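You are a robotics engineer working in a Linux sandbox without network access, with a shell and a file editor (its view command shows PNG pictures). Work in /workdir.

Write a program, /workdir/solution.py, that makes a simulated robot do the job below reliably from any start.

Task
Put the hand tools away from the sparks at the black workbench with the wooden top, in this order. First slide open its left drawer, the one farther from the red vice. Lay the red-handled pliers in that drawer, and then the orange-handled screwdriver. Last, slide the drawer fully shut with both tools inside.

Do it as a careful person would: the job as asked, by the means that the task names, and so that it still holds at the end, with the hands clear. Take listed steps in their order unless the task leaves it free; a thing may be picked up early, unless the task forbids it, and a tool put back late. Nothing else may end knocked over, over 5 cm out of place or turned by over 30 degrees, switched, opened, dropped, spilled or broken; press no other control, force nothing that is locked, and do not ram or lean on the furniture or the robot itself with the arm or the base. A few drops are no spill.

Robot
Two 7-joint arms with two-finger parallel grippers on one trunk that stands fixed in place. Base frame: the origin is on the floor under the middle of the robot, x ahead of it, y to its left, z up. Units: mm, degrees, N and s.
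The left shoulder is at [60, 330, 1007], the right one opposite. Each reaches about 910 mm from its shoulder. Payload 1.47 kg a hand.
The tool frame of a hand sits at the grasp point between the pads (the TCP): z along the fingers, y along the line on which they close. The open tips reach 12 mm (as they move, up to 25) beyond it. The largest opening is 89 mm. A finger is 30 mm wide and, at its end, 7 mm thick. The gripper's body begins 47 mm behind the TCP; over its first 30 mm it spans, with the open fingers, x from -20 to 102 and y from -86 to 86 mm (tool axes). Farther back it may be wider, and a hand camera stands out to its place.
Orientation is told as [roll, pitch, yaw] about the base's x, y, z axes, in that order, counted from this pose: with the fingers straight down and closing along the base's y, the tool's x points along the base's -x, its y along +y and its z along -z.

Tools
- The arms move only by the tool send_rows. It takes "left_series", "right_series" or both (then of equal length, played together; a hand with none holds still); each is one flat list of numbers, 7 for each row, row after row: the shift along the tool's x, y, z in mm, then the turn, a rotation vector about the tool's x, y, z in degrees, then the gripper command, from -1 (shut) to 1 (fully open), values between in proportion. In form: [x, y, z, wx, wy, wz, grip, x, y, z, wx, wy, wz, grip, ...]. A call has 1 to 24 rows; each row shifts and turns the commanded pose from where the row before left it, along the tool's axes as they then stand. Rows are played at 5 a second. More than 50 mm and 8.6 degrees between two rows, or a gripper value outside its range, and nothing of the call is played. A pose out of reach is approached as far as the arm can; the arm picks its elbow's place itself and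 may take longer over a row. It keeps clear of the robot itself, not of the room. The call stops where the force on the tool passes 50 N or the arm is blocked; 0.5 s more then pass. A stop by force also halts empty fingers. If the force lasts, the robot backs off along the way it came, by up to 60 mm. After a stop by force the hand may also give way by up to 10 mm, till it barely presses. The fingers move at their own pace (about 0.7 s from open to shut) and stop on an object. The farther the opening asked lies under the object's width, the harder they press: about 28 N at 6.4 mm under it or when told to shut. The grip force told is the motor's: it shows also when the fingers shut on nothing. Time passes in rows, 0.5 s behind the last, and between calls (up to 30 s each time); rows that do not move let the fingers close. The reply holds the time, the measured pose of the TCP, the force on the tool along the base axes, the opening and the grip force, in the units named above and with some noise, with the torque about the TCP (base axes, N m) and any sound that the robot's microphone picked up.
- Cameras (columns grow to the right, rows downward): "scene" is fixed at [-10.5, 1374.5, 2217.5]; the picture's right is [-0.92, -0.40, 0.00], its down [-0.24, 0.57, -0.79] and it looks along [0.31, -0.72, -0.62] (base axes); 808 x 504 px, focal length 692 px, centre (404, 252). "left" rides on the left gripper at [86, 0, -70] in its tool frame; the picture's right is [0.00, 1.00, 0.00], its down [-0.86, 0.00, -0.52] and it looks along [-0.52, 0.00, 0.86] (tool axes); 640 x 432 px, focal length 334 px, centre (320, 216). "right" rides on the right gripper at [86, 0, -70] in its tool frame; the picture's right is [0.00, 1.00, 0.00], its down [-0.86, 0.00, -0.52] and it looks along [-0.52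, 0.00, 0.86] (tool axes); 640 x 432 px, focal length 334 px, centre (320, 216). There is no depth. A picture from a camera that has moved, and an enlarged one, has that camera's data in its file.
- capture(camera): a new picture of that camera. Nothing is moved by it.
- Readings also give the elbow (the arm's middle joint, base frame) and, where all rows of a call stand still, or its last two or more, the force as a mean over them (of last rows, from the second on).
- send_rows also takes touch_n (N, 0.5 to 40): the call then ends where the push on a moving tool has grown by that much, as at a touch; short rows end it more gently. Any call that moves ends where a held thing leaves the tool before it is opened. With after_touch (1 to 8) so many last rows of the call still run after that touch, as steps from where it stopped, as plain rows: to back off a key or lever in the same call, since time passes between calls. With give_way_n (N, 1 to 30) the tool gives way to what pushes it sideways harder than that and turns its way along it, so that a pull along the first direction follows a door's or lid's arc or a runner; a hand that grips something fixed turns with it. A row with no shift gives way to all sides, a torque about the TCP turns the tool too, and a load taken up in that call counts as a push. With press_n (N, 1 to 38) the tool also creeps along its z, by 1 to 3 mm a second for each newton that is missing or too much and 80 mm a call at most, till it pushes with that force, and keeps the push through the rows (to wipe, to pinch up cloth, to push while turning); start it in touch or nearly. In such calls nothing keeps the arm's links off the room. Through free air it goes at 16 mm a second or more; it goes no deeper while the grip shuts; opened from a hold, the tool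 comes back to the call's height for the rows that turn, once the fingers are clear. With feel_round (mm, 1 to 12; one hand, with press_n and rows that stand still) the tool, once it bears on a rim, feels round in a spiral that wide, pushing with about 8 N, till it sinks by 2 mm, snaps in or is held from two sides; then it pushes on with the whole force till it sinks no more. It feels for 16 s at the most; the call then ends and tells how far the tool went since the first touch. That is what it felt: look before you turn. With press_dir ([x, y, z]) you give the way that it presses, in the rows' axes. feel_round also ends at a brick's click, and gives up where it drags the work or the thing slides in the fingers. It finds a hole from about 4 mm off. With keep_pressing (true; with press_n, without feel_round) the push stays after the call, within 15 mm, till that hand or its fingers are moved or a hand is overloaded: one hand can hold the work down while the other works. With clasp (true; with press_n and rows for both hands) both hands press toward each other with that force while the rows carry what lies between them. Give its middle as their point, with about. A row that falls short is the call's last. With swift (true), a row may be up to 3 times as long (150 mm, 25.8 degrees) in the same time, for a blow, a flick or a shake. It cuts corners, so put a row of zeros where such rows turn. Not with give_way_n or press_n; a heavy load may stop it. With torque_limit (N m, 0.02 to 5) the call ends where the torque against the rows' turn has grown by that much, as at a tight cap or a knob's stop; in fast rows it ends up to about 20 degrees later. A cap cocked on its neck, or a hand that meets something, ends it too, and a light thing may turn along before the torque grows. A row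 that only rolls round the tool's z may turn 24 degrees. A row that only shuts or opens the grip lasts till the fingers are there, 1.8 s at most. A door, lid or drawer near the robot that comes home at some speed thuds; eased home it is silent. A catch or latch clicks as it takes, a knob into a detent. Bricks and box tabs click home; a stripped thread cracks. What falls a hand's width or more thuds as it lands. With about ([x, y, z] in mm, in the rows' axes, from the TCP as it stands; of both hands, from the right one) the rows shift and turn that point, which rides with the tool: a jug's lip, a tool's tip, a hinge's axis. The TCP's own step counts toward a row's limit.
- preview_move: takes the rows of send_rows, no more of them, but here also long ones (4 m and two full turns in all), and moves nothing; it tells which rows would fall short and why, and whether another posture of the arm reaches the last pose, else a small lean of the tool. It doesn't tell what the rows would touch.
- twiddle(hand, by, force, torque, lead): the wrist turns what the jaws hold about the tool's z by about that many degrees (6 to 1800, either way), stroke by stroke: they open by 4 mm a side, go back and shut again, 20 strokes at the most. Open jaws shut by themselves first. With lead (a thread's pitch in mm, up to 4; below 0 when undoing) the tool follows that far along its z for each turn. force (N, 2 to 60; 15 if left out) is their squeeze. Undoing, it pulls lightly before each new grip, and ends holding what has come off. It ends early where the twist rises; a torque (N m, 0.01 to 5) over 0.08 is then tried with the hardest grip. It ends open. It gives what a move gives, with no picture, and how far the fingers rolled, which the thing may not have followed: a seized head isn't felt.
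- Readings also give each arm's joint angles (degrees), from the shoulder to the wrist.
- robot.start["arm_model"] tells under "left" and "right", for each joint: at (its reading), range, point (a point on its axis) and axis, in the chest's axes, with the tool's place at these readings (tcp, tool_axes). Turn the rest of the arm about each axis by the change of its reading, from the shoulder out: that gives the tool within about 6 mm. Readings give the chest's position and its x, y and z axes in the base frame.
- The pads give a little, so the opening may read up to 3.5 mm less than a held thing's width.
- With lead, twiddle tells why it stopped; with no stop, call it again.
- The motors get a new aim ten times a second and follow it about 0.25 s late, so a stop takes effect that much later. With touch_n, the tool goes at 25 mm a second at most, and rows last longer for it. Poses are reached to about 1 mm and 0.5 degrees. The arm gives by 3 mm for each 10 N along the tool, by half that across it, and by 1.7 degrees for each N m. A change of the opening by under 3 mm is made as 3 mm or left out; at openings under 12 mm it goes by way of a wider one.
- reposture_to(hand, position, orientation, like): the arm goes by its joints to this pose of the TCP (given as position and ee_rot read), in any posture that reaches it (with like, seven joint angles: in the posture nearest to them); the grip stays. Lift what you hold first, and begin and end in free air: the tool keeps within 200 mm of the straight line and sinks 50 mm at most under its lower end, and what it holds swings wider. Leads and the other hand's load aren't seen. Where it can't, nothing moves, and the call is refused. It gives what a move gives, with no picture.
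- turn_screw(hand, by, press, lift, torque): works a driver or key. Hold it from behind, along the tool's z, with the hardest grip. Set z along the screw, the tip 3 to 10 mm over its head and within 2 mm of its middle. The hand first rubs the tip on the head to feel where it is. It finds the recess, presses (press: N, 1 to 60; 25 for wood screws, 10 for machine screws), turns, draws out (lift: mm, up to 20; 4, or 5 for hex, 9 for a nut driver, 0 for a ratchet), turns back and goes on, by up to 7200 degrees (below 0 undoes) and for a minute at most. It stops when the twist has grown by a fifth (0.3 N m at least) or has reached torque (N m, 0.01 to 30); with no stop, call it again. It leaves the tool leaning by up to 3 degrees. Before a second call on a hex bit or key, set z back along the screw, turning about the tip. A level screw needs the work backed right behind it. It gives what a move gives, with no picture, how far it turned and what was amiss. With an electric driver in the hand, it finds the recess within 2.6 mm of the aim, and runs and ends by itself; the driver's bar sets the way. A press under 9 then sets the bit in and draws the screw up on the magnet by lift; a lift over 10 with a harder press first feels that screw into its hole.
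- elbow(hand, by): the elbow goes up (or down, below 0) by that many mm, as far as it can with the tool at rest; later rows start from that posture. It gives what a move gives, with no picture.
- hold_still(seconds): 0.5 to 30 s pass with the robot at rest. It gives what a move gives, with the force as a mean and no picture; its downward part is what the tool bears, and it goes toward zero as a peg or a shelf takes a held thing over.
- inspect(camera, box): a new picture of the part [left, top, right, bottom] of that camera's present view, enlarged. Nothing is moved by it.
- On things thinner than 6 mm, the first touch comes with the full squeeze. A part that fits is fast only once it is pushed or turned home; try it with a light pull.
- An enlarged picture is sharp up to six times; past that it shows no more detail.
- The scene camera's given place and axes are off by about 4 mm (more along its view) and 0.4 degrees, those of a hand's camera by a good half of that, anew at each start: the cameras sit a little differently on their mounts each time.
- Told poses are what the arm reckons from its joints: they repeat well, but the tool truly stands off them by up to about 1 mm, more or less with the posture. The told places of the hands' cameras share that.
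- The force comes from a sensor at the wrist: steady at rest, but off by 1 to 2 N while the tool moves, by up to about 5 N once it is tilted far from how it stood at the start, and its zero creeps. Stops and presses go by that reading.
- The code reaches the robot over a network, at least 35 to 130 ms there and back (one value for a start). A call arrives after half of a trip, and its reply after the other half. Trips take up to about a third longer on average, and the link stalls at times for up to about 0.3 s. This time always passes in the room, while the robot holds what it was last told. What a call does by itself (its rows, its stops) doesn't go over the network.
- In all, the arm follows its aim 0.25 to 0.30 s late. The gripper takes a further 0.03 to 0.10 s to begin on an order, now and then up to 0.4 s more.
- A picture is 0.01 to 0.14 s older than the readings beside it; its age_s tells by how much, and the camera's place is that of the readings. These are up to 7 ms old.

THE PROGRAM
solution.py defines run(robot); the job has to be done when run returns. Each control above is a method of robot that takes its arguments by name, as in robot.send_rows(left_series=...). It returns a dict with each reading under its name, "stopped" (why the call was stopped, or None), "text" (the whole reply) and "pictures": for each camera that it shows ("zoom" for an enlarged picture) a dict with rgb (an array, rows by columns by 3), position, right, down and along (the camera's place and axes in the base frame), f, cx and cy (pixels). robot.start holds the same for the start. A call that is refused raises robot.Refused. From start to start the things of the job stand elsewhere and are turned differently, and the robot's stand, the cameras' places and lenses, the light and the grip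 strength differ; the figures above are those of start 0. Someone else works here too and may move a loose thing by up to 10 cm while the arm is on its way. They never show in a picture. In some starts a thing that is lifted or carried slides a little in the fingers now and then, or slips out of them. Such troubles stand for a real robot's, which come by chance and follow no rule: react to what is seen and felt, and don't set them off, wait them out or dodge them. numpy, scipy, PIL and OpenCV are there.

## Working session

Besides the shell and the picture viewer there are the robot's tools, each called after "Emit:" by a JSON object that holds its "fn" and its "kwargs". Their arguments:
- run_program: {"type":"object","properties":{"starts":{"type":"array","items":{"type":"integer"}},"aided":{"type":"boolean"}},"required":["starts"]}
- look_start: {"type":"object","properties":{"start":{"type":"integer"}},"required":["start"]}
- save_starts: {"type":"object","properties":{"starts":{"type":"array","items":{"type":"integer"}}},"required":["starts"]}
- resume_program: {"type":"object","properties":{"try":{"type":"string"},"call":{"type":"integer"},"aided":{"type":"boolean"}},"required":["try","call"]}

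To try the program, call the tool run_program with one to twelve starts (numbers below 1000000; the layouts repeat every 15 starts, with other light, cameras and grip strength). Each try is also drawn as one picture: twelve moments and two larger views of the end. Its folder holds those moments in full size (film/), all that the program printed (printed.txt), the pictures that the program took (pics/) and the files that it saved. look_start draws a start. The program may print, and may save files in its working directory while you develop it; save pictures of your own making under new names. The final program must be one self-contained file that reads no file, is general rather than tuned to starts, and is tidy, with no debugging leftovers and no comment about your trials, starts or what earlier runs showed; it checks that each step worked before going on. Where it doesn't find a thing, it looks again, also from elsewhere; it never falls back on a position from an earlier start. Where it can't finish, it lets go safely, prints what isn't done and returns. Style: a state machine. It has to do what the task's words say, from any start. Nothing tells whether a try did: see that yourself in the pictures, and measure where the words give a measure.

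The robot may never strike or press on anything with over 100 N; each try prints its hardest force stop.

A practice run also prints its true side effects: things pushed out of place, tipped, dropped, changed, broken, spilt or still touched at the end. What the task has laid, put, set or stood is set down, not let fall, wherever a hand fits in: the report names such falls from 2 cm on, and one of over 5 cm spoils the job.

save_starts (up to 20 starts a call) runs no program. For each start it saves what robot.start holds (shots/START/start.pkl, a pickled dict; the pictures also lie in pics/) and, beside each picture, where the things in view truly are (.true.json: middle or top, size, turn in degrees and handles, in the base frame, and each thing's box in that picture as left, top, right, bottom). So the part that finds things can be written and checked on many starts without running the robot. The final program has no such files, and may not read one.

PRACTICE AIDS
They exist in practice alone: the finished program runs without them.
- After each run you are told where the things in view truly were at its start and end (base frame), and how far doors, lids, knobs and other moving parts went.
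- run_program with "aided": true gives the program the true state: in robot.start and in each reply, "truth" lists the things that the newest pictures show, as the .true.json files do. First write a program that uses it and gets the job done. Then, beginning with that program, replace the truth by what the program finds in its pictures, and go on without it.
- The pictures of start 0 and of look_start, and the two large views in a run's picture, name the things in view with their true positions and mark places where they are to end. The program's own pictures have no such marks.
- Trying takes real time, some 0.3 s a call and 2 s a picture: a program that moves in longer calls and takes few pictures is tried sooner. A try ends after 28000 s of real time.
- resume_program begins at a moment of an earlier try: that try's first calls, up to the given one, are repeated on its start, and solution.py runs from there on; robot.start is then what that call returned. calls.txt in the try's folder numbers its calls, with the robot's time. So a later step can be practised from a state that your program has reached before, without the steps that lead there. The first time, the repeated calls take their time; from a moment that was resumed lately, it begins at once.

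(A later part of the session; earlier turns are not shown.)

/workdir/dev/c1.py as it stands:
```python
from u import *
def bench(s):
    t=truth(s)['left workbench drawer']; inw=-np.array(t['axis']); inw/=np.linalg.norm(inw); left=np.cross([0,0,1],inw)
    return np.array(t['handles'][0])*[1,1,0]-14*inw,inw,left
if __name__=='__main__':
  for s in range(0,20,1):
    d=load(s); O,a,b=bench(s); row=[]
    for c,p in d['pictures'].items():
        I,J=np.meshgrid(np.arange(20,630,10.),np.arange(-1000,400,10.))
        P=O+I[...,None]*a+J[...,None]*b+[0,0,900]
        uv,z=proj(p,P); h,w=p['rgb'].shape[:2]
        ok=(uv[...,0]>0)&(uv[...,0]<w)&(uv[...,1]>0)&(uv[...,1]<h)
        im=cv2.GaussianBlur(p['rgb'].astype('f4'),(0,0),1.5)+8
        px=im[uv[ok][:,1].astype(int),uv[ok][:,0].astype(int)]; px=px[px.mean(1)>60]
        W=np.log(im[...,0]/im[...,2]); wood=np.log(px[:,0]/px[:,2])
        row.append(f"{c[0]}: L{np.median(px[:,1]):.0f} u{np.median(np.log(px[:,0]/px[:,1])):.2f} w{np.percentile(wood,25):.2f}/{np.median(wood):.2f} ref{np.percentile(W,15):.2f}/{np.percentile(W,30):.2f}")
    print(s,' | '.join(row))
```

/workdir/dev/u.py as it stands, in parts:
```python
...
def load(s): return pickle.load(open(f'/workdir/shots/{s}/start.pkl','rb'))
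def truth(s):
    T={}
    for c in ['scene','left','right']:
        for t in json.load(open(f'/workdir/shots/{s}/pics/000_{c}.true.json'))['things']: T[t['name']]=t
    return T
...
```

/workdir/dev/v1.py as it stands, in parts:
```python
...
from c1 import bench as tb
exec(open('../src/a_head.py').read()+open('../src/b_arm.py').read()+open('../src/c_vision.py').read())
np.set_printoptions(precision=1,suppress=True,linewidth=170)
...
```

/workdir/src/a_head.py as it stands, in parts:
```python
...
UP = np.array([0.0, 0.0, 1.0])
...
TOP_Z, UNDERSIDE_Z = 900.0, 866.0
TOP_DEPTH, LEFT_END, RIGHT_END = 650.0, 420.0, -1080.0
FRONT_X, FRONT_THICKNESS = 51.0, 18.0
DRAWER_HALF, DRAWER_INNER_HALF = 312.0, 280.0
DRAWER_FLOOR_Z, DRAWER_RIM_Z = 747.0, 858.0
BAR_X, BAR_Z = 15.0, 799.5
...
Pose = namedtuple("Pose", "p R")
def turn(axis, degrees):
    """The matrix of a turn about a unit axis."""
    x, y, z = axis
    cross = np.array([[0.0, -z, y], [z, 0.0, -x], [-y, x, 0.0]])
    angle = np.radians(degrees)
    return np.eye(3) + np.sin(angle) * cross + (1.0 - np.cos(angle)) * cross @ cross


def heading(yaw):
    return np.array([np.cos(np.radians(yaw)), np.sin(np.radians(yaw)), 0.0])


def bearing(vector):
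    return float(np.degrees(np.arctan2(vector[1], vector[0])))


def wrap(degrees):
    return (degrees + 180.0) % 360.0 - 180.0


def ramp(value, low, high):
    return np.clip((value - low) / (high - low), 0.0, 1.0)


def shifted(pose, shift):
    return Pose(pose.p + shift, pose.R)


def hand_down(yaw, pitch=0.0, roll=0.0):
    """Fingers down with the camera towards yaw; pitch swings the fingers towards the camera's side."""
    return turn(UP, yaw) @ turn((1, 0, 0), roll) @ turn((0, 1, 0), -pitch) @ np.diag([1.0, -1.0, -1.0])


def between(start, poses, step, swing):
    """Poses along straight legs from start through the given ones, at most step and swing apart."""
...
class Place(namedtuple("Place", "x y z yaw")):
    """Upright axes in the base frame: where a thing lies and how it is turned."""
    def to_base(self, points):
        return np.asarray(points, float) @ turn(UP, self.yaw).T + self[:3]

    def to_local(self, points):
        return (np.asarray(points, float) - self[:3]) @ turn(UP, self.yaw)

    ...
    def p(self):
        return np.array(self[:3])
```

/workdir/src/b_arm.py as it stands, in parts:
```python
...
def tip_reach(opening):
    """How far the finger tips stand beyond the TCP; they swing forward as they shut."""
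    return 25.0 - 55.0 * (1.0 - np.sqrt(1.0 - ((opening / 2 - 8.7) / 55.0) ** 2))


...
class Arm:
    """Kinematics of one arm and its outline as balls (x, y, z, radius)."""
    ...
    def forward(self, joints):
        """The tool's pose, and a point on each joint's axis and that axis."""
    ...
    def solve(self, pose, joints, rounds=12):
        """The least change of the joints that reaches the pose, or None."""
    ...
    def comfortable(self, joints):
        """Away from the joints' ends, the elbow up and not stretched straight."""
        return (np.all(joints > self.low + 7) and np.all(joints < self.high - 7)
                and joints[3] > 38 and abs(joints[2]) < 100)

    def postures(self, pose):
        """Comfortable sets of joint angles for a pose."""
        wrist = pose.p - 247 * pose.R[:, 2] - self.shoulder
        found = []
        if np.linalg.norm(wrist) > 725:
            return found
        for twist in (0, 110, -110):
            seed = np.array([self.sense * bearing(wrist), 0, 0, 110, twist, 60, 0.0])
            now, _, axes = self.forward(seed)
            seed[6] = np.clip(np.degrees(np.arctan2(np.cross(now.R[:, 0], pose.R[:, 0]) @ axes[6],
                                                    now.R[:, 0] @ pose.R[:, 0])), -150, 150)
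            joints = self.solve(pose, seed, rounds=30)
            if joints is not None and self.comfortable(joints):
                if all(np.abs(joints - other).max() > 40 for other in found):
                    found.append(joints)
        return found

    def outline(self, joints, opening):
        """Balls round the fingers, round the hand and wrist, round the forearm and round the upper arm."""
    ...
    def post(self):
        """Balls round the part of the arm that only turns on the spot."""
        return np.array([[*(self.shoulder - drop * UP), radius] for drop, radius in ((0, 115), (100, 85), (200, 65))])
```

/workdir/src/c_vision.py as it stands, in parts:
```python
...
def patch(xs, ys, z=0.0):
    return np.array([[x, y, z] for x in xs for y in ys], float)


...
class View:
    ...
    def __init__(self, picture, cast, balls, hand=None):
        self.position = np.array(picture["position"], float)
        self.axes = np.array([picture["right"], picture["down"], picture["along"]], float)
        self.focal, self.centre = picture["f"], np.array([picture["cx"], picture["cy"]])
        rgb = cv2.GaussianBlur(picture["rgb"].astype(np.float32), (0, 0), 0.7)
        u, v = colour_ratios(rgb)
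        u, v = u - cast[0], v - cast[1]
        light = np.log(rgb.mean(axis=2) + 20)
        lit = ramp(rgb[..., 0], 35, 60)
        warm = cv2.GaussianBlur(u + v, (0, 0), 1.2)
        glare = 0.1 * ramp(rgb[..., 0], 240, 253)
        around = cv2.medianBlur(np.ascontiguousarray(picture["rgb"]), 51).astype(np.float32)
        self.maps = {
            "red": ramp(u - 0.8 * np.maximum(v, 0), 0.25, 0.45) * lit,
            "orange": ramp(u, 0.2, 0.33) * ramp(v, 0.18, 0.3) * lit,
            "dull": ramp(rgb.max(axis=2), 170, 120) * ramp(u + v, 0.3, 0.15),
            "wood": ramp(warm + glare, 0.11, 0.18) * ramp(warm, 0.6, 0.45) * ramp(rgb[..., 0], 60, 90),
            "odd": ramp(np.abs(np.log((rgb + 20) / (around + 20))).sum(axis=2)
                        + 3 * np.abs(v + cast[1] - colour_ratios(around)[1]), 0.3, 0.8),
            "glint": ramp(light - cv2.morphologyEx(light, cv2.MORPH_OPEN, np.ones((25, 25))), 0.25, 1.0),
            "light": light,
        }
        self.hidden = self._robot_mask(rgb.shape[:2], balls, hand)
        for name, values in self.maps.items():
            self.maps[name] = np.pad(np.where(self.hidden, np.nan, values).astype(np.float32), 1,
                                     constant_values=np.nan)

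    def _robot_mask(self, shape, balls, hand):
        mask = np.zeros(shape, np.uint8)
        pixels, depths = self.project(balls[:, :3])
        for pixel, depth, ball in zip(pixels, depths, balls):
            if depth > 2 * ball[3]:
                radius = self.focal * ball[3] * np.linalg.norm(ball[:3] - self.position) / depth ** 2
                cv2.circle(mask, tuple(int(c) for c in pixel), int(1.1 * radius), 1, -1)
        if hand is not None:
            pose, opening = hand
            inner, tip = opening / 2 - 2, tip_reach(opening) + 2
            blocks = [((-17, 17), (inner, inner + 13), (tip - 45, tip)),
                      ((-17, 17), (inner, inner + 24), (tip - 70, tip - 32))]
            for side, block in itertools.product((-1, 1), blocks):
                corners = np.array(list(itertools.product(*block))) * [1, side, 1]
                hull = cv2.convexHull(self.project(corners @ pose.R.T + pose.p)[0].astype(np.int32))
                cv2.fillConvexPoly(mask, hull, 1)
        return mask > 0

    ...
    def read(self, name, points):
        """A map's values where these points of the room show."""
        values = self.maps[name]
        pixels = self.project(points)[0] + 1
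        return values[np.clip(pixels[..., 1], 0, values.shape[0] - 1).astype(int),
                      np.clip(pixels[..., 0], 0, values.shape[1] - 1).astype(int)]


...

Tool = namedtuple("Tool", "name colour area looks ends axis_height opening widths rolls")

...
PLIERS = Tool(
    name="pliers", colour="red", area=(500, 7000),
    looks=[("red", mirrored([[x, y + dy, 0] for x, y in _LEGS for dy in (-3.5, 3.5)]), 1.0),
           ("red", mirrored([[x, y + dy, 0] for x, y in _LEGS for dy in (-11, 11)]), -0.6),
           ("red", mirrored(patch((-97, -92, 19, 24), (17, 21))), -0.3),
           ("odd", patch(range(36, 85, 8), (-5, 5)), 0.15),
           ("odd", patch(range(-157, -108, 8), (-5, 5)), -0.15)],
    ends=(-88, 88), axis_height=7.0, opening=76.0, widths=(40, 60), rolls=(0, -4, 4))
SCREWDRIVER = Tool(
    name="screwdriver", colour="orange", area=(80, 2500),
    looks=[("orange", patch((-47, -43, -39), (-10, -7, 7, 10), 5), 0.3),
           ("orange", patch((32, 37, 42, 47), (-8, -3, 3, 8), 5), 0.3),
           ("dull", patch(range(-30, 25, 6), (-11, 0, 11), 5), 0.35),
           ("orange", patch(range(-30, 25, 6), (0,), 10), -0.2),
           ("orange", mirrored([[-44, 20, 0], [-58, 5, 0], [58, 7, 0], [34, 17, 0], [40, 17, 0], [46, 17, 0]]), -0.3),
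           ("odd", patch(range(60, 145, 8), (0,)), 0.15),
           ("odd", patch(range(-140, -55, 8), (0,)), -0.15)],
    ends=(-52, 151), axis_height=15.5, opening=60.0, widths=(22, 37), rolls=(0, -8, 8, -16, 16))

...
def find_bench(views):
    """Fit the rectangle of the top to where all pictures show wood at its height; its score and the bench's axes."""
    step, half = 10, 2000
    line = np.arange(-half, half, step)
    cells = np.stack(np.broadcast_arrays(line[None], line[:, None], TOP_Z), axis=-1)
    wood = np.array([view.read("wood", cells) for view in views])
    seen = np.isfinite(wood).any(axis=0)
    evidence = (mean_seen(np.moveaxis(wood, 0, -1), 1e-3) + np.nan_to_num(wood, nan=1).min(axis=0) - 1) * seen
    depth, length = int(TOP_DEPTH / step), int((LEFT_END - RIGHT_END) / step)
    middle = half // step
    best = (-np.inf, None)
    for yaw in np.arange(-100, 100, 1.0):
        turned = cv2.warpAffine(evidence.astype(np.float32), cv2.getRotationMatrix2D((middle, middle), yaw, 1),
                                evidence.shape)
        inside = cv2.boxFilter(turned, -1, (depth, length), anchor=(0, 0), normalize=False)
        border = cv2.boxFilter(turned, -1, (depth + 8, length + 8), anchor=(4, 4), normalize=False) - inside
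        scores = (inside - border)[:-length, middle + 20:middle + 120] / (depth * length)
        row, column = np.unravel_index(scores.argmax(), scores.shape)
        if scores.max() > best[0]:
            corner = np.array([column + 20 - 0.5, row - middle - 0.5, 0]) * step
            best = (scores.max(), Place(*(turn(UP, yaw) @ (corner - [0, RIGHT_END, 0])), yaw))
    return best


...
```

View /workdir/pics/o.png

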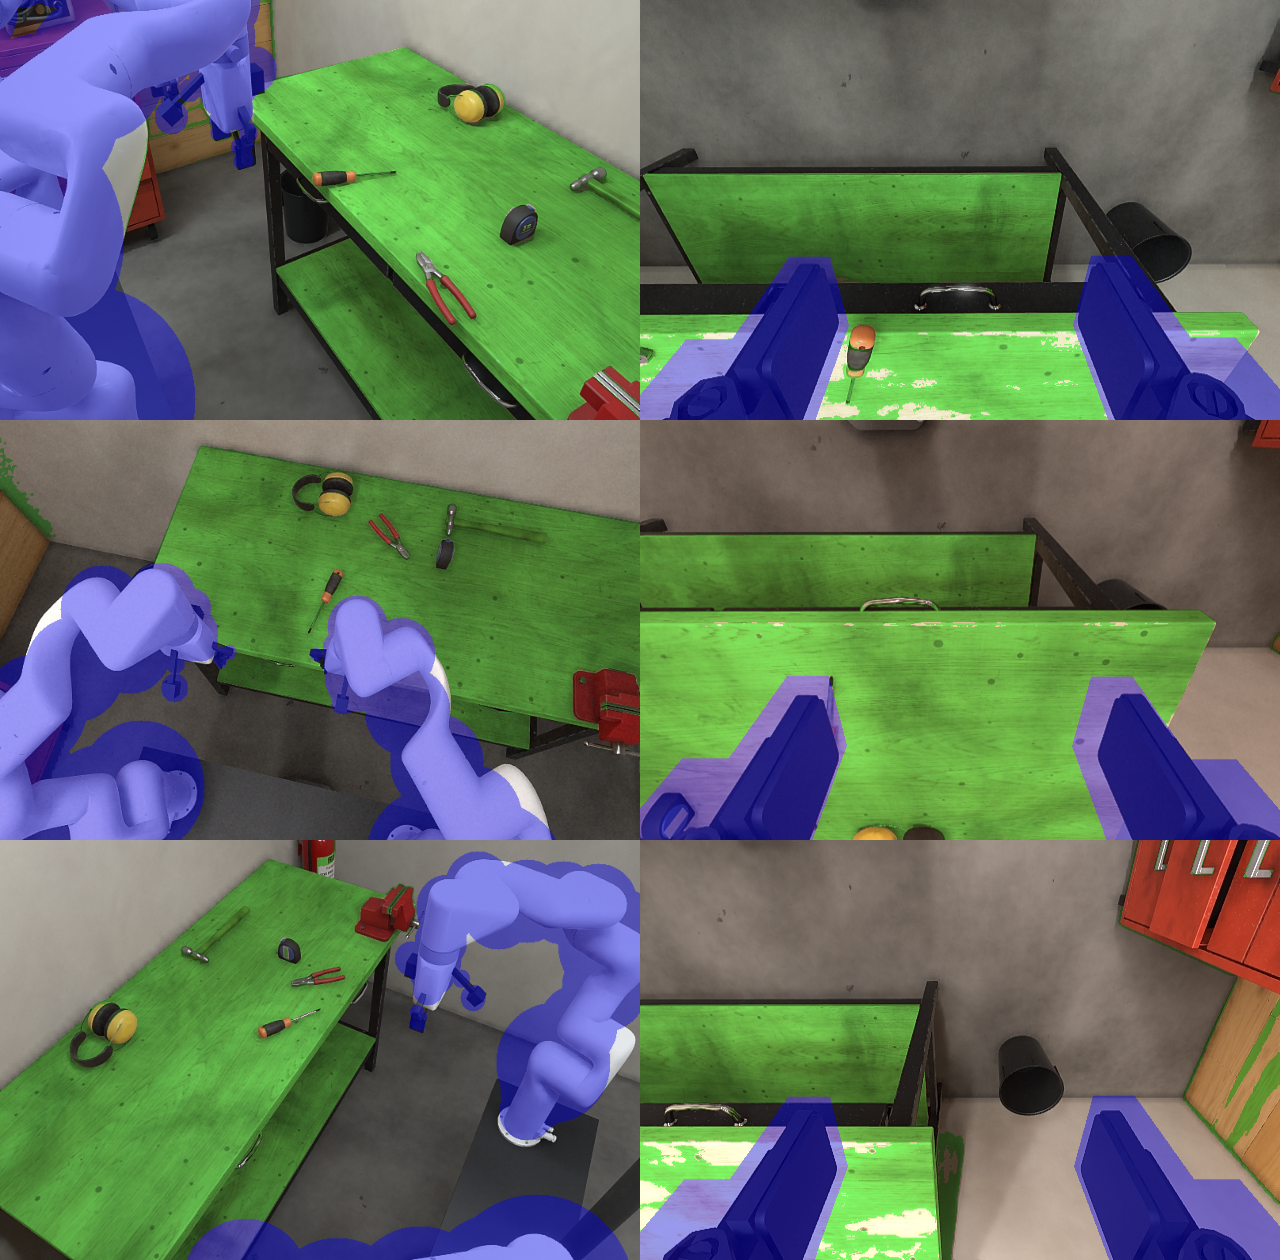

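```bash
cd /workdir/src; python3 - <<'E'
s=open('c_vision.py').read()
s=s.replace('''        glare = 0.1 * ramp(rgb[..., 0], 240, 253)
''','''        burnt = rgb[..., 0] > 245
''')
s=s.replace('''"wood": ramp(warm + glare, 0.11, 0.18) * ramp(warm, 0.6, 0.45) * ramp(rgb[..., 0], 60, 90),''','''"wood": np.where(burnt & (warm < 0.18), np.nan,
                             ramp(warm, 0.11, 0.18) * ramp(warm, 0.6, 0.45) * ramp(rgb[..., 0], 60, 90)),''')
s=s.replace('''            inner, tip = opening / 2 - 2, tip_reach(opening) + 2
            blocks = [((-17, 17), (inner, inner + 13), (tip - 45, tip)),
                      ((-17, 17), (inner, inner + 24), (tip - 70, tip - 32))]''','''            inner, tip = opening / 2 - 2, tip_reach(opening) + 1
            blocks = [((-16, 15), (inner, inner + 12), (tip - 45, tip)),
                      ((-16, 15), (inner, inner + 22), (tip - 70, tip - 38))]''')
s=s.replace('''           ("orange", patch(range(-30, 25, 6), (0,), 10), -0.2),
''','''           ("orange", patch(range(-30, 25, 6), (0,), 10), -0.2),
           ("orange", patch((30, 32, 34), (-6, 0, 6), 5), 0.1),
           ("orange", patch((-34, -32, -30), (-6, 0, 6), 5), -0.1),
''')
s=s.replace('''(depth + 8, length + 8), anchor=(4, 4)''','''(depth + 12, length + 12), anchor=(6, 6)''')
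open('c_vision.py','w').write(s)
E
cat > d_plan.py <<'E'


# ---------------------------------------------------------------- planning

LOOKOUT = np.array([0.0, -35, 0, 95, 0, 60, 0])
PLATE = np.array([[[-150, -450, 0], [150, 450, 740]], [[-170, -40, 740], [-90, 40, 1800]]], float)


def box_gap(balls, boxes):
    """The least distance between balls and boxes (pairs of corners)."""
    outside = np.maximum(boxes[:, 0] - balls[:, None, :3], balls[:, None, :3] - boxes[:, 1]).clip(min=0)
    return (np.linalg.norm(outside, axis=2) - balls[:, 3:]).min()


def ball_gap(first, second):
    return (np.linalg.norm(first[:, None, :3] - second[:, :3], axis=2) - first[:, 3:] - second[:, 3]).min()


def bench_boxes(pulled, headroom=0.0):
    """The bench in its own axes with the drawer pulled out so far, and headroom for the things on it."""
    face = FRONT_X - pulled
    return np.array([
        [[0, RIGHT_END, UNDERSIDE_Z], [TOP_DEPTH, LEFT_END, TOP_Z + headroom]],
        [[FRONT_X - 5, RIGHT_END, 0], [TOP_DEPTH, LEFT_END, UNDERSIDE_Z]],
        [[-130, RIGHT_END + 70, 760], [180, RIGHT_END + 280, 1080]],
        [[TOP_DEPTH, -3000, 0], [TOP_DEPTH + 500, 3000, 3000]],
        [[face, -DRAWER_HALF, 730], [face + FRONT_THICKNESS, DRAWER_HALF, DRAWER_RIM_Z]],
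        [[face, DRAWER_INNER_HALF, 730], [FRONT_X, DRAWER_HALF, DRAWER_RIM_Z]],
        [[face, -DRAWER_HALF, 730], [FRONT_X, -DRAWER_INNER_HALF, DRAWER_RIM_Z]],
        [[face, -DRAWER_HALF, 730], [FRONT_X, DRAWER_HALF, DRAWER_FLOOR_Z + headroom]],
        [[BAR_X - pulled - 6, -70, BAR_Z - 7], [face, 70, BAR_Z + 7]]], float)


class Planner:
    """Plays an arm's moves through beforehand, against the bench, the robot's stand and the other arm."""

    def __init__(self, arm, bench, pulled, other_balls):
        self.arm, self.bench, self.pulled, self.other = arm, bench, pulled, other_balls

    def clear(self, joints, opening, roaming=False, pulled=None):
        """At work the fingers may meet the bench and the hand come near it; roaming, all keeps well off."""
        fingers, hand, forearm, upper = self.arm.outline(joints, opening)
        front = np.vstack([fingers, hand])
        moving = np.vstack([front, forearm])
        if (ball_gap(front, np.vstack([self.arm.post(), upper])) < 5 or box_gap(moving, PLATE) < 10
                or ball_gap(np.vstack([moving, upper]), self.other) < 15):
            return False
        if self.bench is None:
            return (front[:, 2] - front[:, 3]).min() > TOP_Z + 130
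        balls = moving if roaming else np.vstack([hand, forearm])
        balls = np.c_[self.bench.to_local(balls[:, :3]), balls[:, 3]]
        boxes = bench_boxes(self.pulled if pulled is None else pulled, 60.0 if roaming else 0.0)
        return box_gap(balls, boxes) > (20 if roaming else 4)

    def trace(self, joints, poses, opening, pulled=None):
        """The joints after following straight legs through the poses, or None where that is not safe."""
        for pose in between(self.arm.forward(joints)[0], poses, 35, 12):
            after = self.arm.solve(pose, joints)
            if (after is None or np.abs(after - joints).max() > 30 or not self.arm.comfortable(after)
                    or not self.clear(after, opening, pulled=pulled)):
                return None
            joints = after
        return joints

    def route(self, start, goal, opening):
        """Joint angles to pass through on a free way from start to goal, or None."""
        def raised(joints):
            return np.r_[joints[0], LOOKOUT[1:4], joints[4:]]

        def free(first, second):
            count = int(np.abs(second - first).max() / 3) + 2
            return all(self.clear(joints, opening, roaming=np.abs(joints - start).max() > 6)
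                       for joints in np.linspace(first, second, count)[1:])

        middle = raised((start + goal) / 2)
        scatter = np.random.default_rng(0).normal(size=(60, 7)) * [35, 20, 25, 25, 50, 35, 50]
        detours = np.clip(middle + scatter, self.arm.low + 10, self.arm.high - 10)
        options = [[], [middle], [raised(goal)], [raised(start)], [raised(start), raised(goal)]]
        for vias in options + [[detour] for detour in detours]:
            stops = [start] + vias + [goal]
            if all(free(first, second) for first, second in zip(stops, stops[1:])):
                return stops[1:]
        return None

    def viewpoints(self, mount, target, direction, distance):
        """Postures in which the hand camera, mounted so on the tool, looks along direction at the target."""
        across = heading(self.bench.yaw + 90)
        found = []
        for roll in (0, 180, 25, -25, 155, -155, 55, -55, 125, -125):
            right = turn(direction, roll) @ (across - direction * (across @ direction))
            right /= np.linalg.norm(right)
            camera = turn(right, -6) @ np.c_[right, np.cross(direction, right), direction]
            R = camera @ mount.R.T
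            pose = Pose(target - distance * direction - R @ mount.p, R)
            found += [joints for joints in self.arm.postures(pose) if self.clear(joints, 89, roaming=True)]
            if found and roll in (180, -155):
                break
        return found


HANDLE_OPENING = 36.0
FLAT_TILT = 8.0
TILT_AT = 130.0

HandleGrip = namedtuple("HandleGrip", "side slant tilt")


def handle_pose(bench, grip, pulled, tilt, back=0.0):
    """The fingers above and below the handle's bar, tilted down round it and slanted along it."""
    R = (turn(UP, bench.yaw) @ turn((0, 1, 0), tilt) @ turn(UP, grip.slant)
         @ np.array([[0, 0, 1], [grip.side, 0, 0], [0, grip.side, 0]], float))
    back += 2 + 0.1 * (tilt + abs(grip.slant))
    return Pose(bench.to_base([BAR_X - pulled, 0, BAR_Z]) - back * R[:, 2], R)


def handle_approach(bench, grip, pulled):
    """The poses from free air to the handle. Under the top's overhang the hand has to lie flat."""
    tilt = grip.tilt if pulled > TILT_AT else FLAT_TILT
    before = handle_pose(bench, grip, pulled, tilt, back=50)
    above = handle_pose(bench, grip, pulled, max(tilt, 40), back=50)
    room = np.clip(110 - pulled, 0, 70)
    return [shifted(above, (TOP_Z + 80 - above.p[2]) * UP - room * heading(bench.yaw)), before,
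            handle_pose(bench, grip, pulled, tilt)]


def handle_stroke(bench, grip, start, end):
    """The (travel, tilt) pairs of a pull or push: the hand steepens once the handle is out in the open."""
    def tilt(pulled):
        return grip.tilt if pulled > TILT_AT else FLAT_TILT

    change = [(TILT_AT, tilt(start)), (TILT_AT, tilt(end))] if tilt(start) != tilt(end) else []
    return change + [(end, tilt(end))]


def plan_stroke(planners, start, ends):
    """Ways to slide the drawer from start to one of ends, the best first: planner, grip, end and first posture."""
    for end, (tilt, slant) in itertools.product(ends, sorted(
            itertools.product((FLAT_TILT, 30, 50), (0, -15, 15, -30, 30)), key=lambda c: c[0] + abs(c[1]))):
        for planner, side in itertools.product(planners, (1, -1)):
            grip = HandleGrip(side, slant, tilt)
            for joints in planner.arm.postures(handle_approach(planner.bench, grip, start)[0]):
                if planner.clear(joints, 89, roaming=True) and stroke_is_safe(planner, joints, grip, start, end):
                    yield planner, grip, end, joints


def stroke_is_safe(planner, joints, grip, start, end):
    bench = planner.bench
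    stroke = [handle_pose(bench, grip, *stage) for stage in handle_stroke(bench, grip, start, end)]
    for poses, pulled in ((handle_approach(bench, grip, start), start), (stroke, 0.0),
                          (handle_approach(bench, grip, end)[::-1], end)):
        joints = planner.trace(joints, poses, HANDLE_OPENING, pulled)
        if joints is None:
            return False
    return True


Grasp = namedtuple("Grasp", "facing pitch roll")
Carry = namedtuple("Carry", "slot swing early inside")


def tips_depth(R, opening):
    """How far the lowest corner of the finger tips lies below the TCP."""
    corners = patch((-15, 15), (-opening / 2 - 7, opening / 2 + 7), tip_reach(opening))
    return -(corners @ R[2]).min()


def grasp_pose(tool, place, grasp, surface):
    """The fingers either side of a tool, their tips just clear of what it lies on when they shut."""
    R = hand_down(place.yaw + grasp.facing, grasp.pitch, grasp.roll)
    z = surface + 2 + max(tips_depth(R, tool.opening), tips_depth(R, np.mean(tool.widths)))
    contact = R[:, 0] * -0.2 * grasp.pitch
    contact = contact + R[:, 2] * (surface + tool.axis_height - z - contact[2]) / R[2, 2]
    middle = place.to_base([tool.grip_at, 0, 0]) - contact
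    return Pose(np.array([middle[0], middle[1], z]), R)


def grasp_approach(arm, pose):
    """The poses from free air to a grasp; the first stands back towards the shoulder to stay within reach."""
    near = shifted(pose, -40 * pose.R[:, 2])
    outward = near.p - arm.shoulder
    back = np.clip(np.hypot(*outward[:2]) - 600, 0, 50) * heading(bearing(outward))
    rise = TOP_Z + 125 - near.p[2]
    legs = [shifted(near, rise * UP - back), near, pose]
    return legs if rise < 100 else [legs[0], shifted(near, (rise - 50) * UP)] + legs[1:]


def carry_path(planner, tool, place, grasp, carry, held, surface, height):
    """The poses from a grasp, over the top and then over the drawer only, down to the drawer's floor."""
    bench = planner.bench
    anchor = place.to_base([tool.grip_at, 0, 0]) * [1, 1, 0] + surface * UP
    start = bench.to_local(anchor)
    towards_tip = heading(place.yaw + carry.swing - bench.yaw)
    slot = np.array([(FRONT_X + FRONT_THICKNESS - planner.pulled) / 2, carry.slot, TOP_Z + height])
    slot -= towards_tip * (np.mean(tool.ends) - tool.grip_at)
    lifted = np.array([start[0], start[1], TOP_Z + height])
    edge = np.array([carry.inside, np.clip(start[1], -200, 200), TOP_Z + height])
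    if start[0] < 0 or (abs(start[1]) < 200 and start[0] < carry.inside):
        edge = lifted

    def pose_at(point, swing):
        R = turn(UP, swing)
        return Pose(bench.to_base(point) + R @ (held.p - anchor), R @ held.R)

    half = carry.early * carry.swing
    poses = [pose_at(lifted, 0)]
    for first, second, angles in ((lifted, edge, (0, half)), (edge, slot, (half, carry.swing))):
        poses += [pose_at(first + part * (second - first), np.interp(part, (0, 1), angles)) for part in (0.5, 1)]
    return poses + [pose_at([slot[0], slot[1], DRAWER_FLOOR_Z], carry.swing)]


def leave_drawer(pose):
    return shifted(pose, (TOP_Z + 125 - pose.p[2]) * UP)


def plan_carry(planner, joints, tool, place, grasp, surface, slots, height):
    """A carry that the arm can make from the grasp that it has at these joints, or None."""
    held = planner.arm.forward(joints)[0]
    square = [wrap(planner.bench.yaw + side - place.yaw) for side in (90, -90)]
    swings = [swing + extra + skew for swing in square for extra in (-360, 0, 360) for skew in (0, -20, 20)
              if abs(joints[6] - planner.arm.sense * (swing + extra)) < 230]
    swings.sort(key=lambda swing: abs(swing) + 5 * abs(abs(wrap(place.yaw + swing - planner.bench.yaw)) - 90))
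    for swing, slot in itertools.product(swings, slots):
        end = carry_path(planner, tool, place, grasp, Carry(slot, swing, 0, 0), held, surface, height)[-1]
        if not any(planner.clear(posture, tool.opening) for posture in planner.arm.postures(end)):
            continue
        for inside, early in ((80, 0.5), (80, 0), (30, 0.5), (30, 0), (30, 1)):
            carry = Carry(slot, swing, early, inside)
            poses = carry_path(planner, tool, place, grasp, carry, held, surface, height)
            if planner.trace(joints, poses + [leave_drawer(poses[-1])], tool.opening) is not None:
                return carry
    return None


def plan_pick(planners, tool, place, surface, slots, height):
    """Ways to take a tool to the drawer, the most upright grasp first: planner, grasp and first posture."""
    leans = sorted(itertools.product((0, 8, 16, 24, 32, 40, 48), tool.rolls), key=lambda c: c[0] + 2 * abs(c[1]))
    for (pitch, roll), planner, facing in itertools.product(leans, planners, (0, 180)):
        grasp = Grasp(facing, pitch, roll)
        poses = grasp_approach(planner.arm, grasp_pose(tool, place, grasp, surface))
        for first in planner.arm.postures(poses[0]):
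            joints = planner.clear(first, 89, roaming=True) and planner.trace(first, poses, tool.opening)
            if joints is not None and joints is not False and plan_carry(planner, joints, tool, place, grasp, surface, slots, height):
                yield planner, grasp, first
E
sed -i 's/Tool = namedtuple("Tool", "name colour area looks ends axis_height opening widths rolls")/Tool = namedtuple("Tool", "name colour area looks ends grip_at axis_height opening widths rolls")/; s/ends=(-88, 88), axis_height/ends=(-88, 88), grip_at=-4.0, axis_height/; s/ends=(-52, 151), axis_height/ends=(-52, 151), grip_at=2.0, axis_height/' c_vision.py
cd ../dev; cat > lib.py <<'E'
import time,sys
from u import *
from c1 import bench as tb
exec(''.join(open('/workdir/src/'+f).read() for f in ('a_head.py','b_arm.py','c_vision.py','d_plan.py')))
np.set_printoptions(precision=1,suppress=True,linewidth=170)
def setup(s,pulled,B=None):
    d=load(s); O,a,b=tb(s); B=B or Place(*O,bearing(a))
    arms={h:Arm(d,h) for h in ('left','right')}
    park={h:np.r_[a.sense*bearing(B.to_base([250,-200+250*a.side,0])-a.shoulder),LOOKOUT[1:]] for h,a in arms.items()}
    balls={h:np.vstack(a.outline(park[h],89)+(a.post(),)) for h,a in arms.items()}
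    return B,park,[Planner(arms[h],B,pulled,balls['left' if h=='right' else 'right']) for h in arms]
def toolplace(s,tool):
    n,off=('pliers',[0,4,0]) if tool is PLIERS else ('cross screwdriver',[-52,2,0])
    T=truth(s); P=Place(*T[n]['centre'],T[n]['yaw']); return Place(*P.to_base(off),P.yaw)
E
cat > p1.py <<'E'
from lib import *
for s in range(15):
    B,park,pl=setup(s,0); t=time.time()
    r=next(plan_stroke(pl,0,(300,280,260)),None)
    out=f"{s} open {r and (r[0].arm.name,tuple(r[1]),r[2])} route {r and len(r[0].route(park[r[0].arm.name],r[3],89) or [])}"
    d=r[2] if r else 280
    B,park,pl=setup(s,d)
    r=next(plan_stroke(pl,d,(0,)),None)
    out+=f" shut {r and (r[0].arm.name,tuple(r[1]))} t{time.time()-t:.1f}"
    for tool in (PLIERS,SCREWDRIVER):
        t=time.time(); r=next(plan_pick(pl,tool,toolplace(s,tool),900,(-125,125),85),None)
        out+=f" | {r and (r[0].arm.name,tuple(r[1]))} t{time.time()-t:.1f}"
    print(out,flush=True)
E
python3 p1.py
```

```text
0 open ('right', (1, 0, 8.0), 300) route 1 shut ('right', (1, 0, 8.0)) t0.1 | ('right', (0, 0, -4)) t1.0 | ('left', (180, 32, 0)) t0.1
1 open ('right', (1, 15, 8.0), 300) route 1 shut ('right', (1, 15, 8.0)) t0.4 | ('right', (0, 8, 0)) t2.8 | ('left', (0, 8, 0)) t0.5
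2 open ('right', (1, 0, 8.0), 300) route 1 shut ('right', (1, 0, 8.0)) t0.1 | ('right', (0, 0, 0)) t0.1 | ('right', (180, 24, 0)) t0.4
3 open ('right', (1, 0, 8.0), 300) route 1 shut ('right', (1, 0, 8.0)) t0.2 | None t2.8 | ('right', (180, 0, -8)) t0.6
4 open ('left', (1, 15, 50), 300) route 1 shut ('left', (1, 15, 50)) t1.5 | ('right', (0, 0, 0)) t1.5 | ('left', (180, 32, 0)) t0.4
5 open ('right', (1, 0, 8.0), 300) route 1 shut ('right', (1, 0, 8.0)) t0.1 | ('right', (0, 0, -4)) t0.6 | ('left', (180, 32, -8)) t1.4
6 open ('right', (1, 0, 8.0), 300) route 1 shut ('right', (1, 0, 8.0)) t0.1 | ('right', (0, 0, 0)) t0.1 | ('right', (180, 0, -8)) t0.4
7 open ('left', (1, 15, 50), 300) route 1 shut ('left', (1, 15, 50)) t1.5 | ('right', (180, 48, 0)) t0.3 | ('left', (180, 8, 0)) t0.1
8 open ('right', (1, 0, 8.0), 300) route 1 shut ('right', (1, 0, 8.0)) t0.2 | ('right', (0, 0, 0)) t0.1 | ('right', (0, 0, 0)) t0.1
9 open ('left', (-1, 0, 8.0), 300) route 1 shut ('left', (-1, 0, 8.0)) t0.1 | ('right', (0, 0, 0)) t0.1 | ('right', (0, 0, -8)) t0.4
10 open ('right', (1, 0, 8.0), 300) route 1 shut ('right', (1, 0, 8.0)) t0.1 | ('right', (0, 0, 0)) t0.1 | ('left', (0, 8, 0)) t0.1
11 open ('left', (1, 15, 50), 300) route 1 shut ('left', (1, 15, 50)) t1.4 | ('right', (180, 32, 4)) t0.7 | ('right', (0, 8, 0)) t0.1
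12 open ('right', (1, 15, 8.0), 300) route 1 shut ('right', (1, 15, 8.0)) t0.4 | ('left', (0, 8, 4)) t0.6 | ('left', (0, 0, -8)) t0.1
13 open ('right', (1, 0, 8.0), 300) route 1 shut ('right', (1, 0, 8.0)) t0.1 | ('right', (0, 0, 0)) t0.1 | ('right', (180, 8, 8)) t1.1
14 open ('right', (1, 0, 8.0), 300) route 1 shut ('right', (1, 0, 8.0)) t0.1 | ('right', (0, 16, -4)) t0.8 | ('right', (180, 24, 0)) t0.5
```

```bash
cd /workdir/src; python3 - <<'E'
s=open('d_plan.py').read()
s=s[:s.index('Grasp = namedtuple')]
s+='''HOVER_Z = TOP_Z + 125

Grasp = namedtuple("Grasp", "facing skew pitch roll")
Carry = namedtuple("Carry", "slot swing early inside")


def tips_depth(R, opening):
    """How far the lowest corner of the finger tips lies below the TCP."""
    corners = patch((-15, 15), (-opening / 2 - 7, opening / 2 + 7), tip_reach(opening))
    return -(corners @ R[2]).min()


def grasp_opening(tool, grasp):
    return min(89.0, tool.opening + 0.6 * abs(grasp.skew))


def grasp_pose(tool, place, grasp, surface):
    """The fingers either side of a tool, their tips just clear of what it lies on as they shut."""
    R = hand_down(place.yaw + grasp.facing + grasp.skew, grasp.pitch, grasp.roll)
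    openings = np.linspace(np.mean(tool.widths), grasp_opening(tool, grasp), 4)
    z = surface + 2 + max(tips_depth(R, opening) for opening in openings)
    contact = R[:, 0] * -0.2 * grasp.pitch
    contact = contact + R[:, 2] * (surface + tool.axis_height - z - contact[2]) / R[2, 2]
    middle = place.to_base([tool.grip_at, 0, 0]) - contact
    return Pose(np.array([middle[0], middle[1], z]), R)


def as_gripped(tool, place, grasp):
    """Where a tool lies once the shutting fingers have squared it up."""
    yaw = place.yaw + grasp.skew
    return Place(*(place.to_base([tool.grip_at, 0, 0]) - tool.grip_at * heading(yaw)), yaw)


def draw_back(arm, point):
    """The step towards the shoulder that keeps a rising hand within reach."""
    outward = point - arm.shoulder
    return -np.clip(np.hypot(*outward[:2]) - 610, 0, 55) * heading(bearing(outward))


def way_up(planner, pose):
    """The poses from a hand on the top or in the drawer up into free air."""
    back = draw_back(planner.arm, pose.p)
    if pose.p[2] > TOP_Z:
        return [shifted(pose, max(0.0, HOVER_Z - pose.p[2]) * UP + back)]
    return [shifted(pose, (TOP_Z + 30 - pose.p[2]) * UP), shifted(pose, (HOVER_Z - pose.p[2]) * UP + back)]


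def grasp_approach(planner, tool, pose):
    """The poses from free air to a grasp; the last but one has the finger tips just above the tool."""
    near = shifted(pose, -(2 * tool.axis_height + 8) / -pose.R[2, 2] * pose.R[:, 2])
    return way_up(planner, near)[::-1] + [near, pose]


def carry_path(planner, tool, place, carry, held, surface, height):
    """The poses from a grasp, over the top and then over the drawer only, down to the drawer's floor."""
    bench = planner.bench
    anchor = place.to_base([tool.grip_at, 0, 0]) * [1, 1, 0] + surface * UP
    start = bench.to_local(anchor)
    slot = np.array([(FRONT_X + FRONT_THICKNESS - planner.pulled) / 2, carry.slot, TOP_Z + height])
    slot -= heading(place.yaw + carry.swing - bench.yaw) * (np.mean(tool.ends) - tool.grip_at)
    if surface < TOP_Z:
        lifted = edge = start + 15 * UP
        slot[2] = lifted[2]
    else:
        lifted = bench.to_local(anchor + height * UP + min(1.0, height / 80) * draw_back(planner.arm, anchor))
        lifted[0] = max(lifted[0], min(start[0], 30))
        edge = lifted if abs(lifted[1]) < 200 else np.array([carry.inside, 200 * np.sign(lifted[1]), lifted[2]])

    def pose_at(point, swing):
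        R = turn(UP, swing)
        return Pose(bench.to_base(point) + R @ (held.p - anchor), R @ held.R)

    part_way = carry.early * carry.swing
    poses = [pose_at(start + 10 * UP, 0), pose_at(lifted, 0)]
    for first, second, swings in ((lifted, edge, (0, part_way)), (edge, slot, (part_way, carry.swing))):
        poses += [pose_at(first + part * (second - first), np.interp(part, (0, 1), swings))
                  for part in (0.25, 0.5, 0.75, 1)]
    return poses + [pose_at([slot[0], slot[1], DRAWER_FLOOR_Z], carry.swing)]


def plan_carry(planner, joints, tool, place, surface, slots, height):
    """The poses of a carry that the arm can make from the grasp that it has at these joints, or None."""
    held = planner.arm.forward(joints)[0]
    square = [wrap(planner.bench.yaw + side - place.yaw) for side in (90, -90)]
    swings = sorted((abs(swing + lap) + 5 * abs(askew), swing + lap + askew)
                    for swing in square for lap in (-360, 0, 360) for askew in (0, -20, 20)
                    if abs(joints[6] - planner.arm.sense * (swing + lap)) < 230 and abs(swing + lap) < 270)
    for (_, swing), slot in itertools.product(swings, slots):
        end = carry_path(planner, tool, place, Carry(slot, swing, 0, 0), held, surface, height)[-1]
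        if not any(planner.clear(posture, tool.opening) for posture in planner.arm.postures(end)):
            continue
        for early, inside in ((0.5, 80), (0, 80), (0.5, 30), (0, 30), (1, 30)):
            poses = carry_path(planner, tool, place, Carry(slot, swing, early, inside), held, surface, height)
            if planner.trace(joints, poses + way_up(planner, poses[-1]), tool.opening) is not None:
                return poses
    return None


def plan_pick(planners, tool, place, surface, slots, height):
    """Ways to take a tool to the drawer, the squarest grasp first: planner, grasp and first posture."""
    styles = sorted(itertools.product(tool.skews, range(0, 49, 8), tool.rolls),
                    key=lambda style: abs(style[0]) + style[1] + 2.5 * abs(style[2]))
    for style, planner, facing in itertools.product(styles, planners, (0, 180)):
        grasp = Grasp(facing, *style)
        poses = grasp_approach(planner, tool, grasp_pose(tool, place, grasp, surface))
        if not all(planner.arm.within_reach(pose) for pose in poses):
            continue
        for first in planner.arm.postures(poses[0]):
            joints = planner.trace(first, poses, grasp_opening(tool, grasp))
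            if (joints is not None and planner.clear(first, 89, roaming=True)
                    and plan_carry(planner, joints, tool, as_gripped(tool, place, grasp), surface, slots, height)):
                yield planner, grasp, first


def plan_rake(planners, tool, place):
    """Ways to draw a tool that lies too far off nearer with shut fingers: planner, poses and first posture."""
    middle = place.to_base([tool.grip_at, 0, 0]) * [1, 1, 0] + (TOP_Z + 3) * UP
    for pitch, planner in itertools.product(range(16, 65, 8), planners):
        outward = heading(bearing(middle - planner.arm.shoulder))
        across = heading(place.yaw + 90)
        across *= np.sign(across @ outward)
        stroke = min(60.0, planner.bench.to_local(middle)[0] - 55)
        R = hand_down(bearing(outward), pitch)
        gap = 10 + 2 * tool.axis_height * np.tan(np.radians(pitch))
        behind = Pose(middle + (np.mean(tool.widths) / 2 + gap) * across - R @ [-15, 0, tip_reach(0)], R)
        end = shifted(behind, -(gap + stroke) * across)
        above = shifted(behind, (2 * tool.axis_height + 8) * UP)
        poses = way_up(planner, above) + [above, behind, end, shifted(end, 8 * across + 20 * UP)]
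        for first in planner.arm.postures(poses[0]):
            if stroke > 10 and planner.trace(first, poses + way_up(planner, poses[-1]), 0.0) is not None:
                yield planner, poses, first
'''
open('d_plan.py','w').write(s)
s=open('b_arm.py').read()
s=s.replace('''    def postures(self, pose):
        """Comfortable sets of joint angles for a pose."""
        wrist = pose.p - 247 * pose.R[:, 2] - self.shoulder
        found = []
        if np.linalg.norm(wrist) > 725:
            return found
''','''    def within_reach(self, pose):
        """Whether the wrist, which stands 76 mm off the tool's axis, can be got there at all."""
        wrist = pose.p - 247 * pose.R[:, 2] - self.shoulder
        along = wrist @ pose.R[:, 2]
        return np.hypot(along, np.sqrt(max(0.0, wrist @ wrist - along ** 2)) - 76) < 645

    def postures(self, pose):
        """Comfortable sets of joint angles for a pose."""
        wrist = pose.p - 247 * pose.R[:, 2] - self.shoulder
        found = []
        if not self.within_reach(pose):
            return found
''').replace('joints[3] > 38','joints[3] > 36')
open('b_arm.py','w').write(s)
s=open('c_vision.py').read()
s=s.replace('widths rolls")','widths rolls skews")').replace('rolls=(0, -4, 4))','rolls=(0, -4, 4), skews=(0, -12, 12, -24, 24))').replace('rolls=(0, -8, 8, -16, 16))','rolls=(0, -8, 8, -16, 16), skews=(0, -16, 16, -32, 32))')
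open('c_vision.py','w').write(s)
E
cd ../dev; cat > p2.py <<'E'
from lib import *
rng=np.random.default_rng(1)
for s in range(15):
    B,park,pl=setup(s,300); out=f"{s}"
    for tool in (PLIERS,SCREWDRIVER):
        t=time.time(); P=toolplace(s,tool); r=next(plan_pick(pl,tool,P,900,(-125,125),85),None)
        out+=f" | {r and (r[0].arm.name[0],tuple(r[1]))} t{time.time()-t:.1f} "
        tm=0
        for k in range(8):
            Q=Place(*(P.p+heading(45*k)*100),P.yaw+rng.uniform(-20,20))
            if B.to_local(Q.p)[0]<35: out+='_'; continue
            t=time.time(); r=next(plan_pick(pl,tool,Q,900,(-125,125),85),None); tm=max(tm,time.time()-t)
            D=min(np.hypot(*(Q.p-p.arm.shoulder)[:2]) for p in pl)
            out+='.' if r else (f'R{D:.0f}' if next(plan_rake(pl,tool,Q),None) else f'X{D:.0f}')
        out+=f' {tm:.0f}s'
    print(out,flush=True)
E
timeout 560 python3 p2.py
```

```text
0 | ('r', (0, 0, 8, 0)) t1.1 ...___.. 1s | ('l', (180, 0, 32, 0)) t0.3 ...._... 0s
1 | ('r', (0, 0, 8, 0)) t1.2 .._____. 1s | ('l', (0, 0, 0, 0)) t0.0 .._____. 0s
2 | ('r', (0, 0, 0, 0)) t0.1 ........ 0s | ('r', (180, 0, 16, 0)) t0.0 ........ 0s
3 | ('r', (180, 0, 0, -4)) t0.1 ........ 0s | ('r', (180, 0, 8, 0)) t0.0 ._____.. 0s
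4 | ('l', (0, 0, 0, 0)) t0.2 ...___.. 0s | ('l', (180, 0, 24, 0)) t0.1 ........ 0s
5 | ('r', (0, 0, 8, 0)) t0.8 ...___.. 1s | ('l', (180, 0, 40, 0)) t0.3 ........ 0s
6 | ('r', (0, 0, 0, 0)) t0.1 ........ 0s | ('r', (180, 0, 8, 0)) t0.0 ..._.... 0s
7 | ('r', (180, 0, 48, 0)) t0.2 X936X925.....X895 0s | ('l', (180, 0, 8, 0)) t0.0 ........ 0s
8 | ('r', (0, 0, 0, 0)) t0.0 ........ 0s | ('r', (0, 0, 0, 0)) t0.0 ..___... 0s
9 | ('r', (0, 0, 0, 0)) t0.1 ...___.. 0s | ('r', (0, 0, 8, 0)) t0.1 ...___.. 0s
10 | ('r', (0, 0, 0, 0)) t0.1 ...___.. 0s | ('l', (0, 0, 8, 0)) t0.0 ...._... 0s
11 | ('r', (180, 0, 24, 0)) t0.1 X852....... 0s | ('r', (0, 0, 8, 0)) t0.0 ........ 0s
12 | ('l', (0, 0, 8, 0)) t0.0 ...___.. 1s | ('l', (0, 0, 0, -8)) t0.1 ...._... 0s
13 | ('r', (0, 0, 0, 0)) t0.1 ...___.. 0s | ('l', (180, 0, 16, 0)) t0.0 ...._... 0s
14 | ('r', (0, 0, 8, 0)) t0.1 ...._... 0s | ('r', (180, 0, 16, 0)) t0.1 ...._... 1s
```

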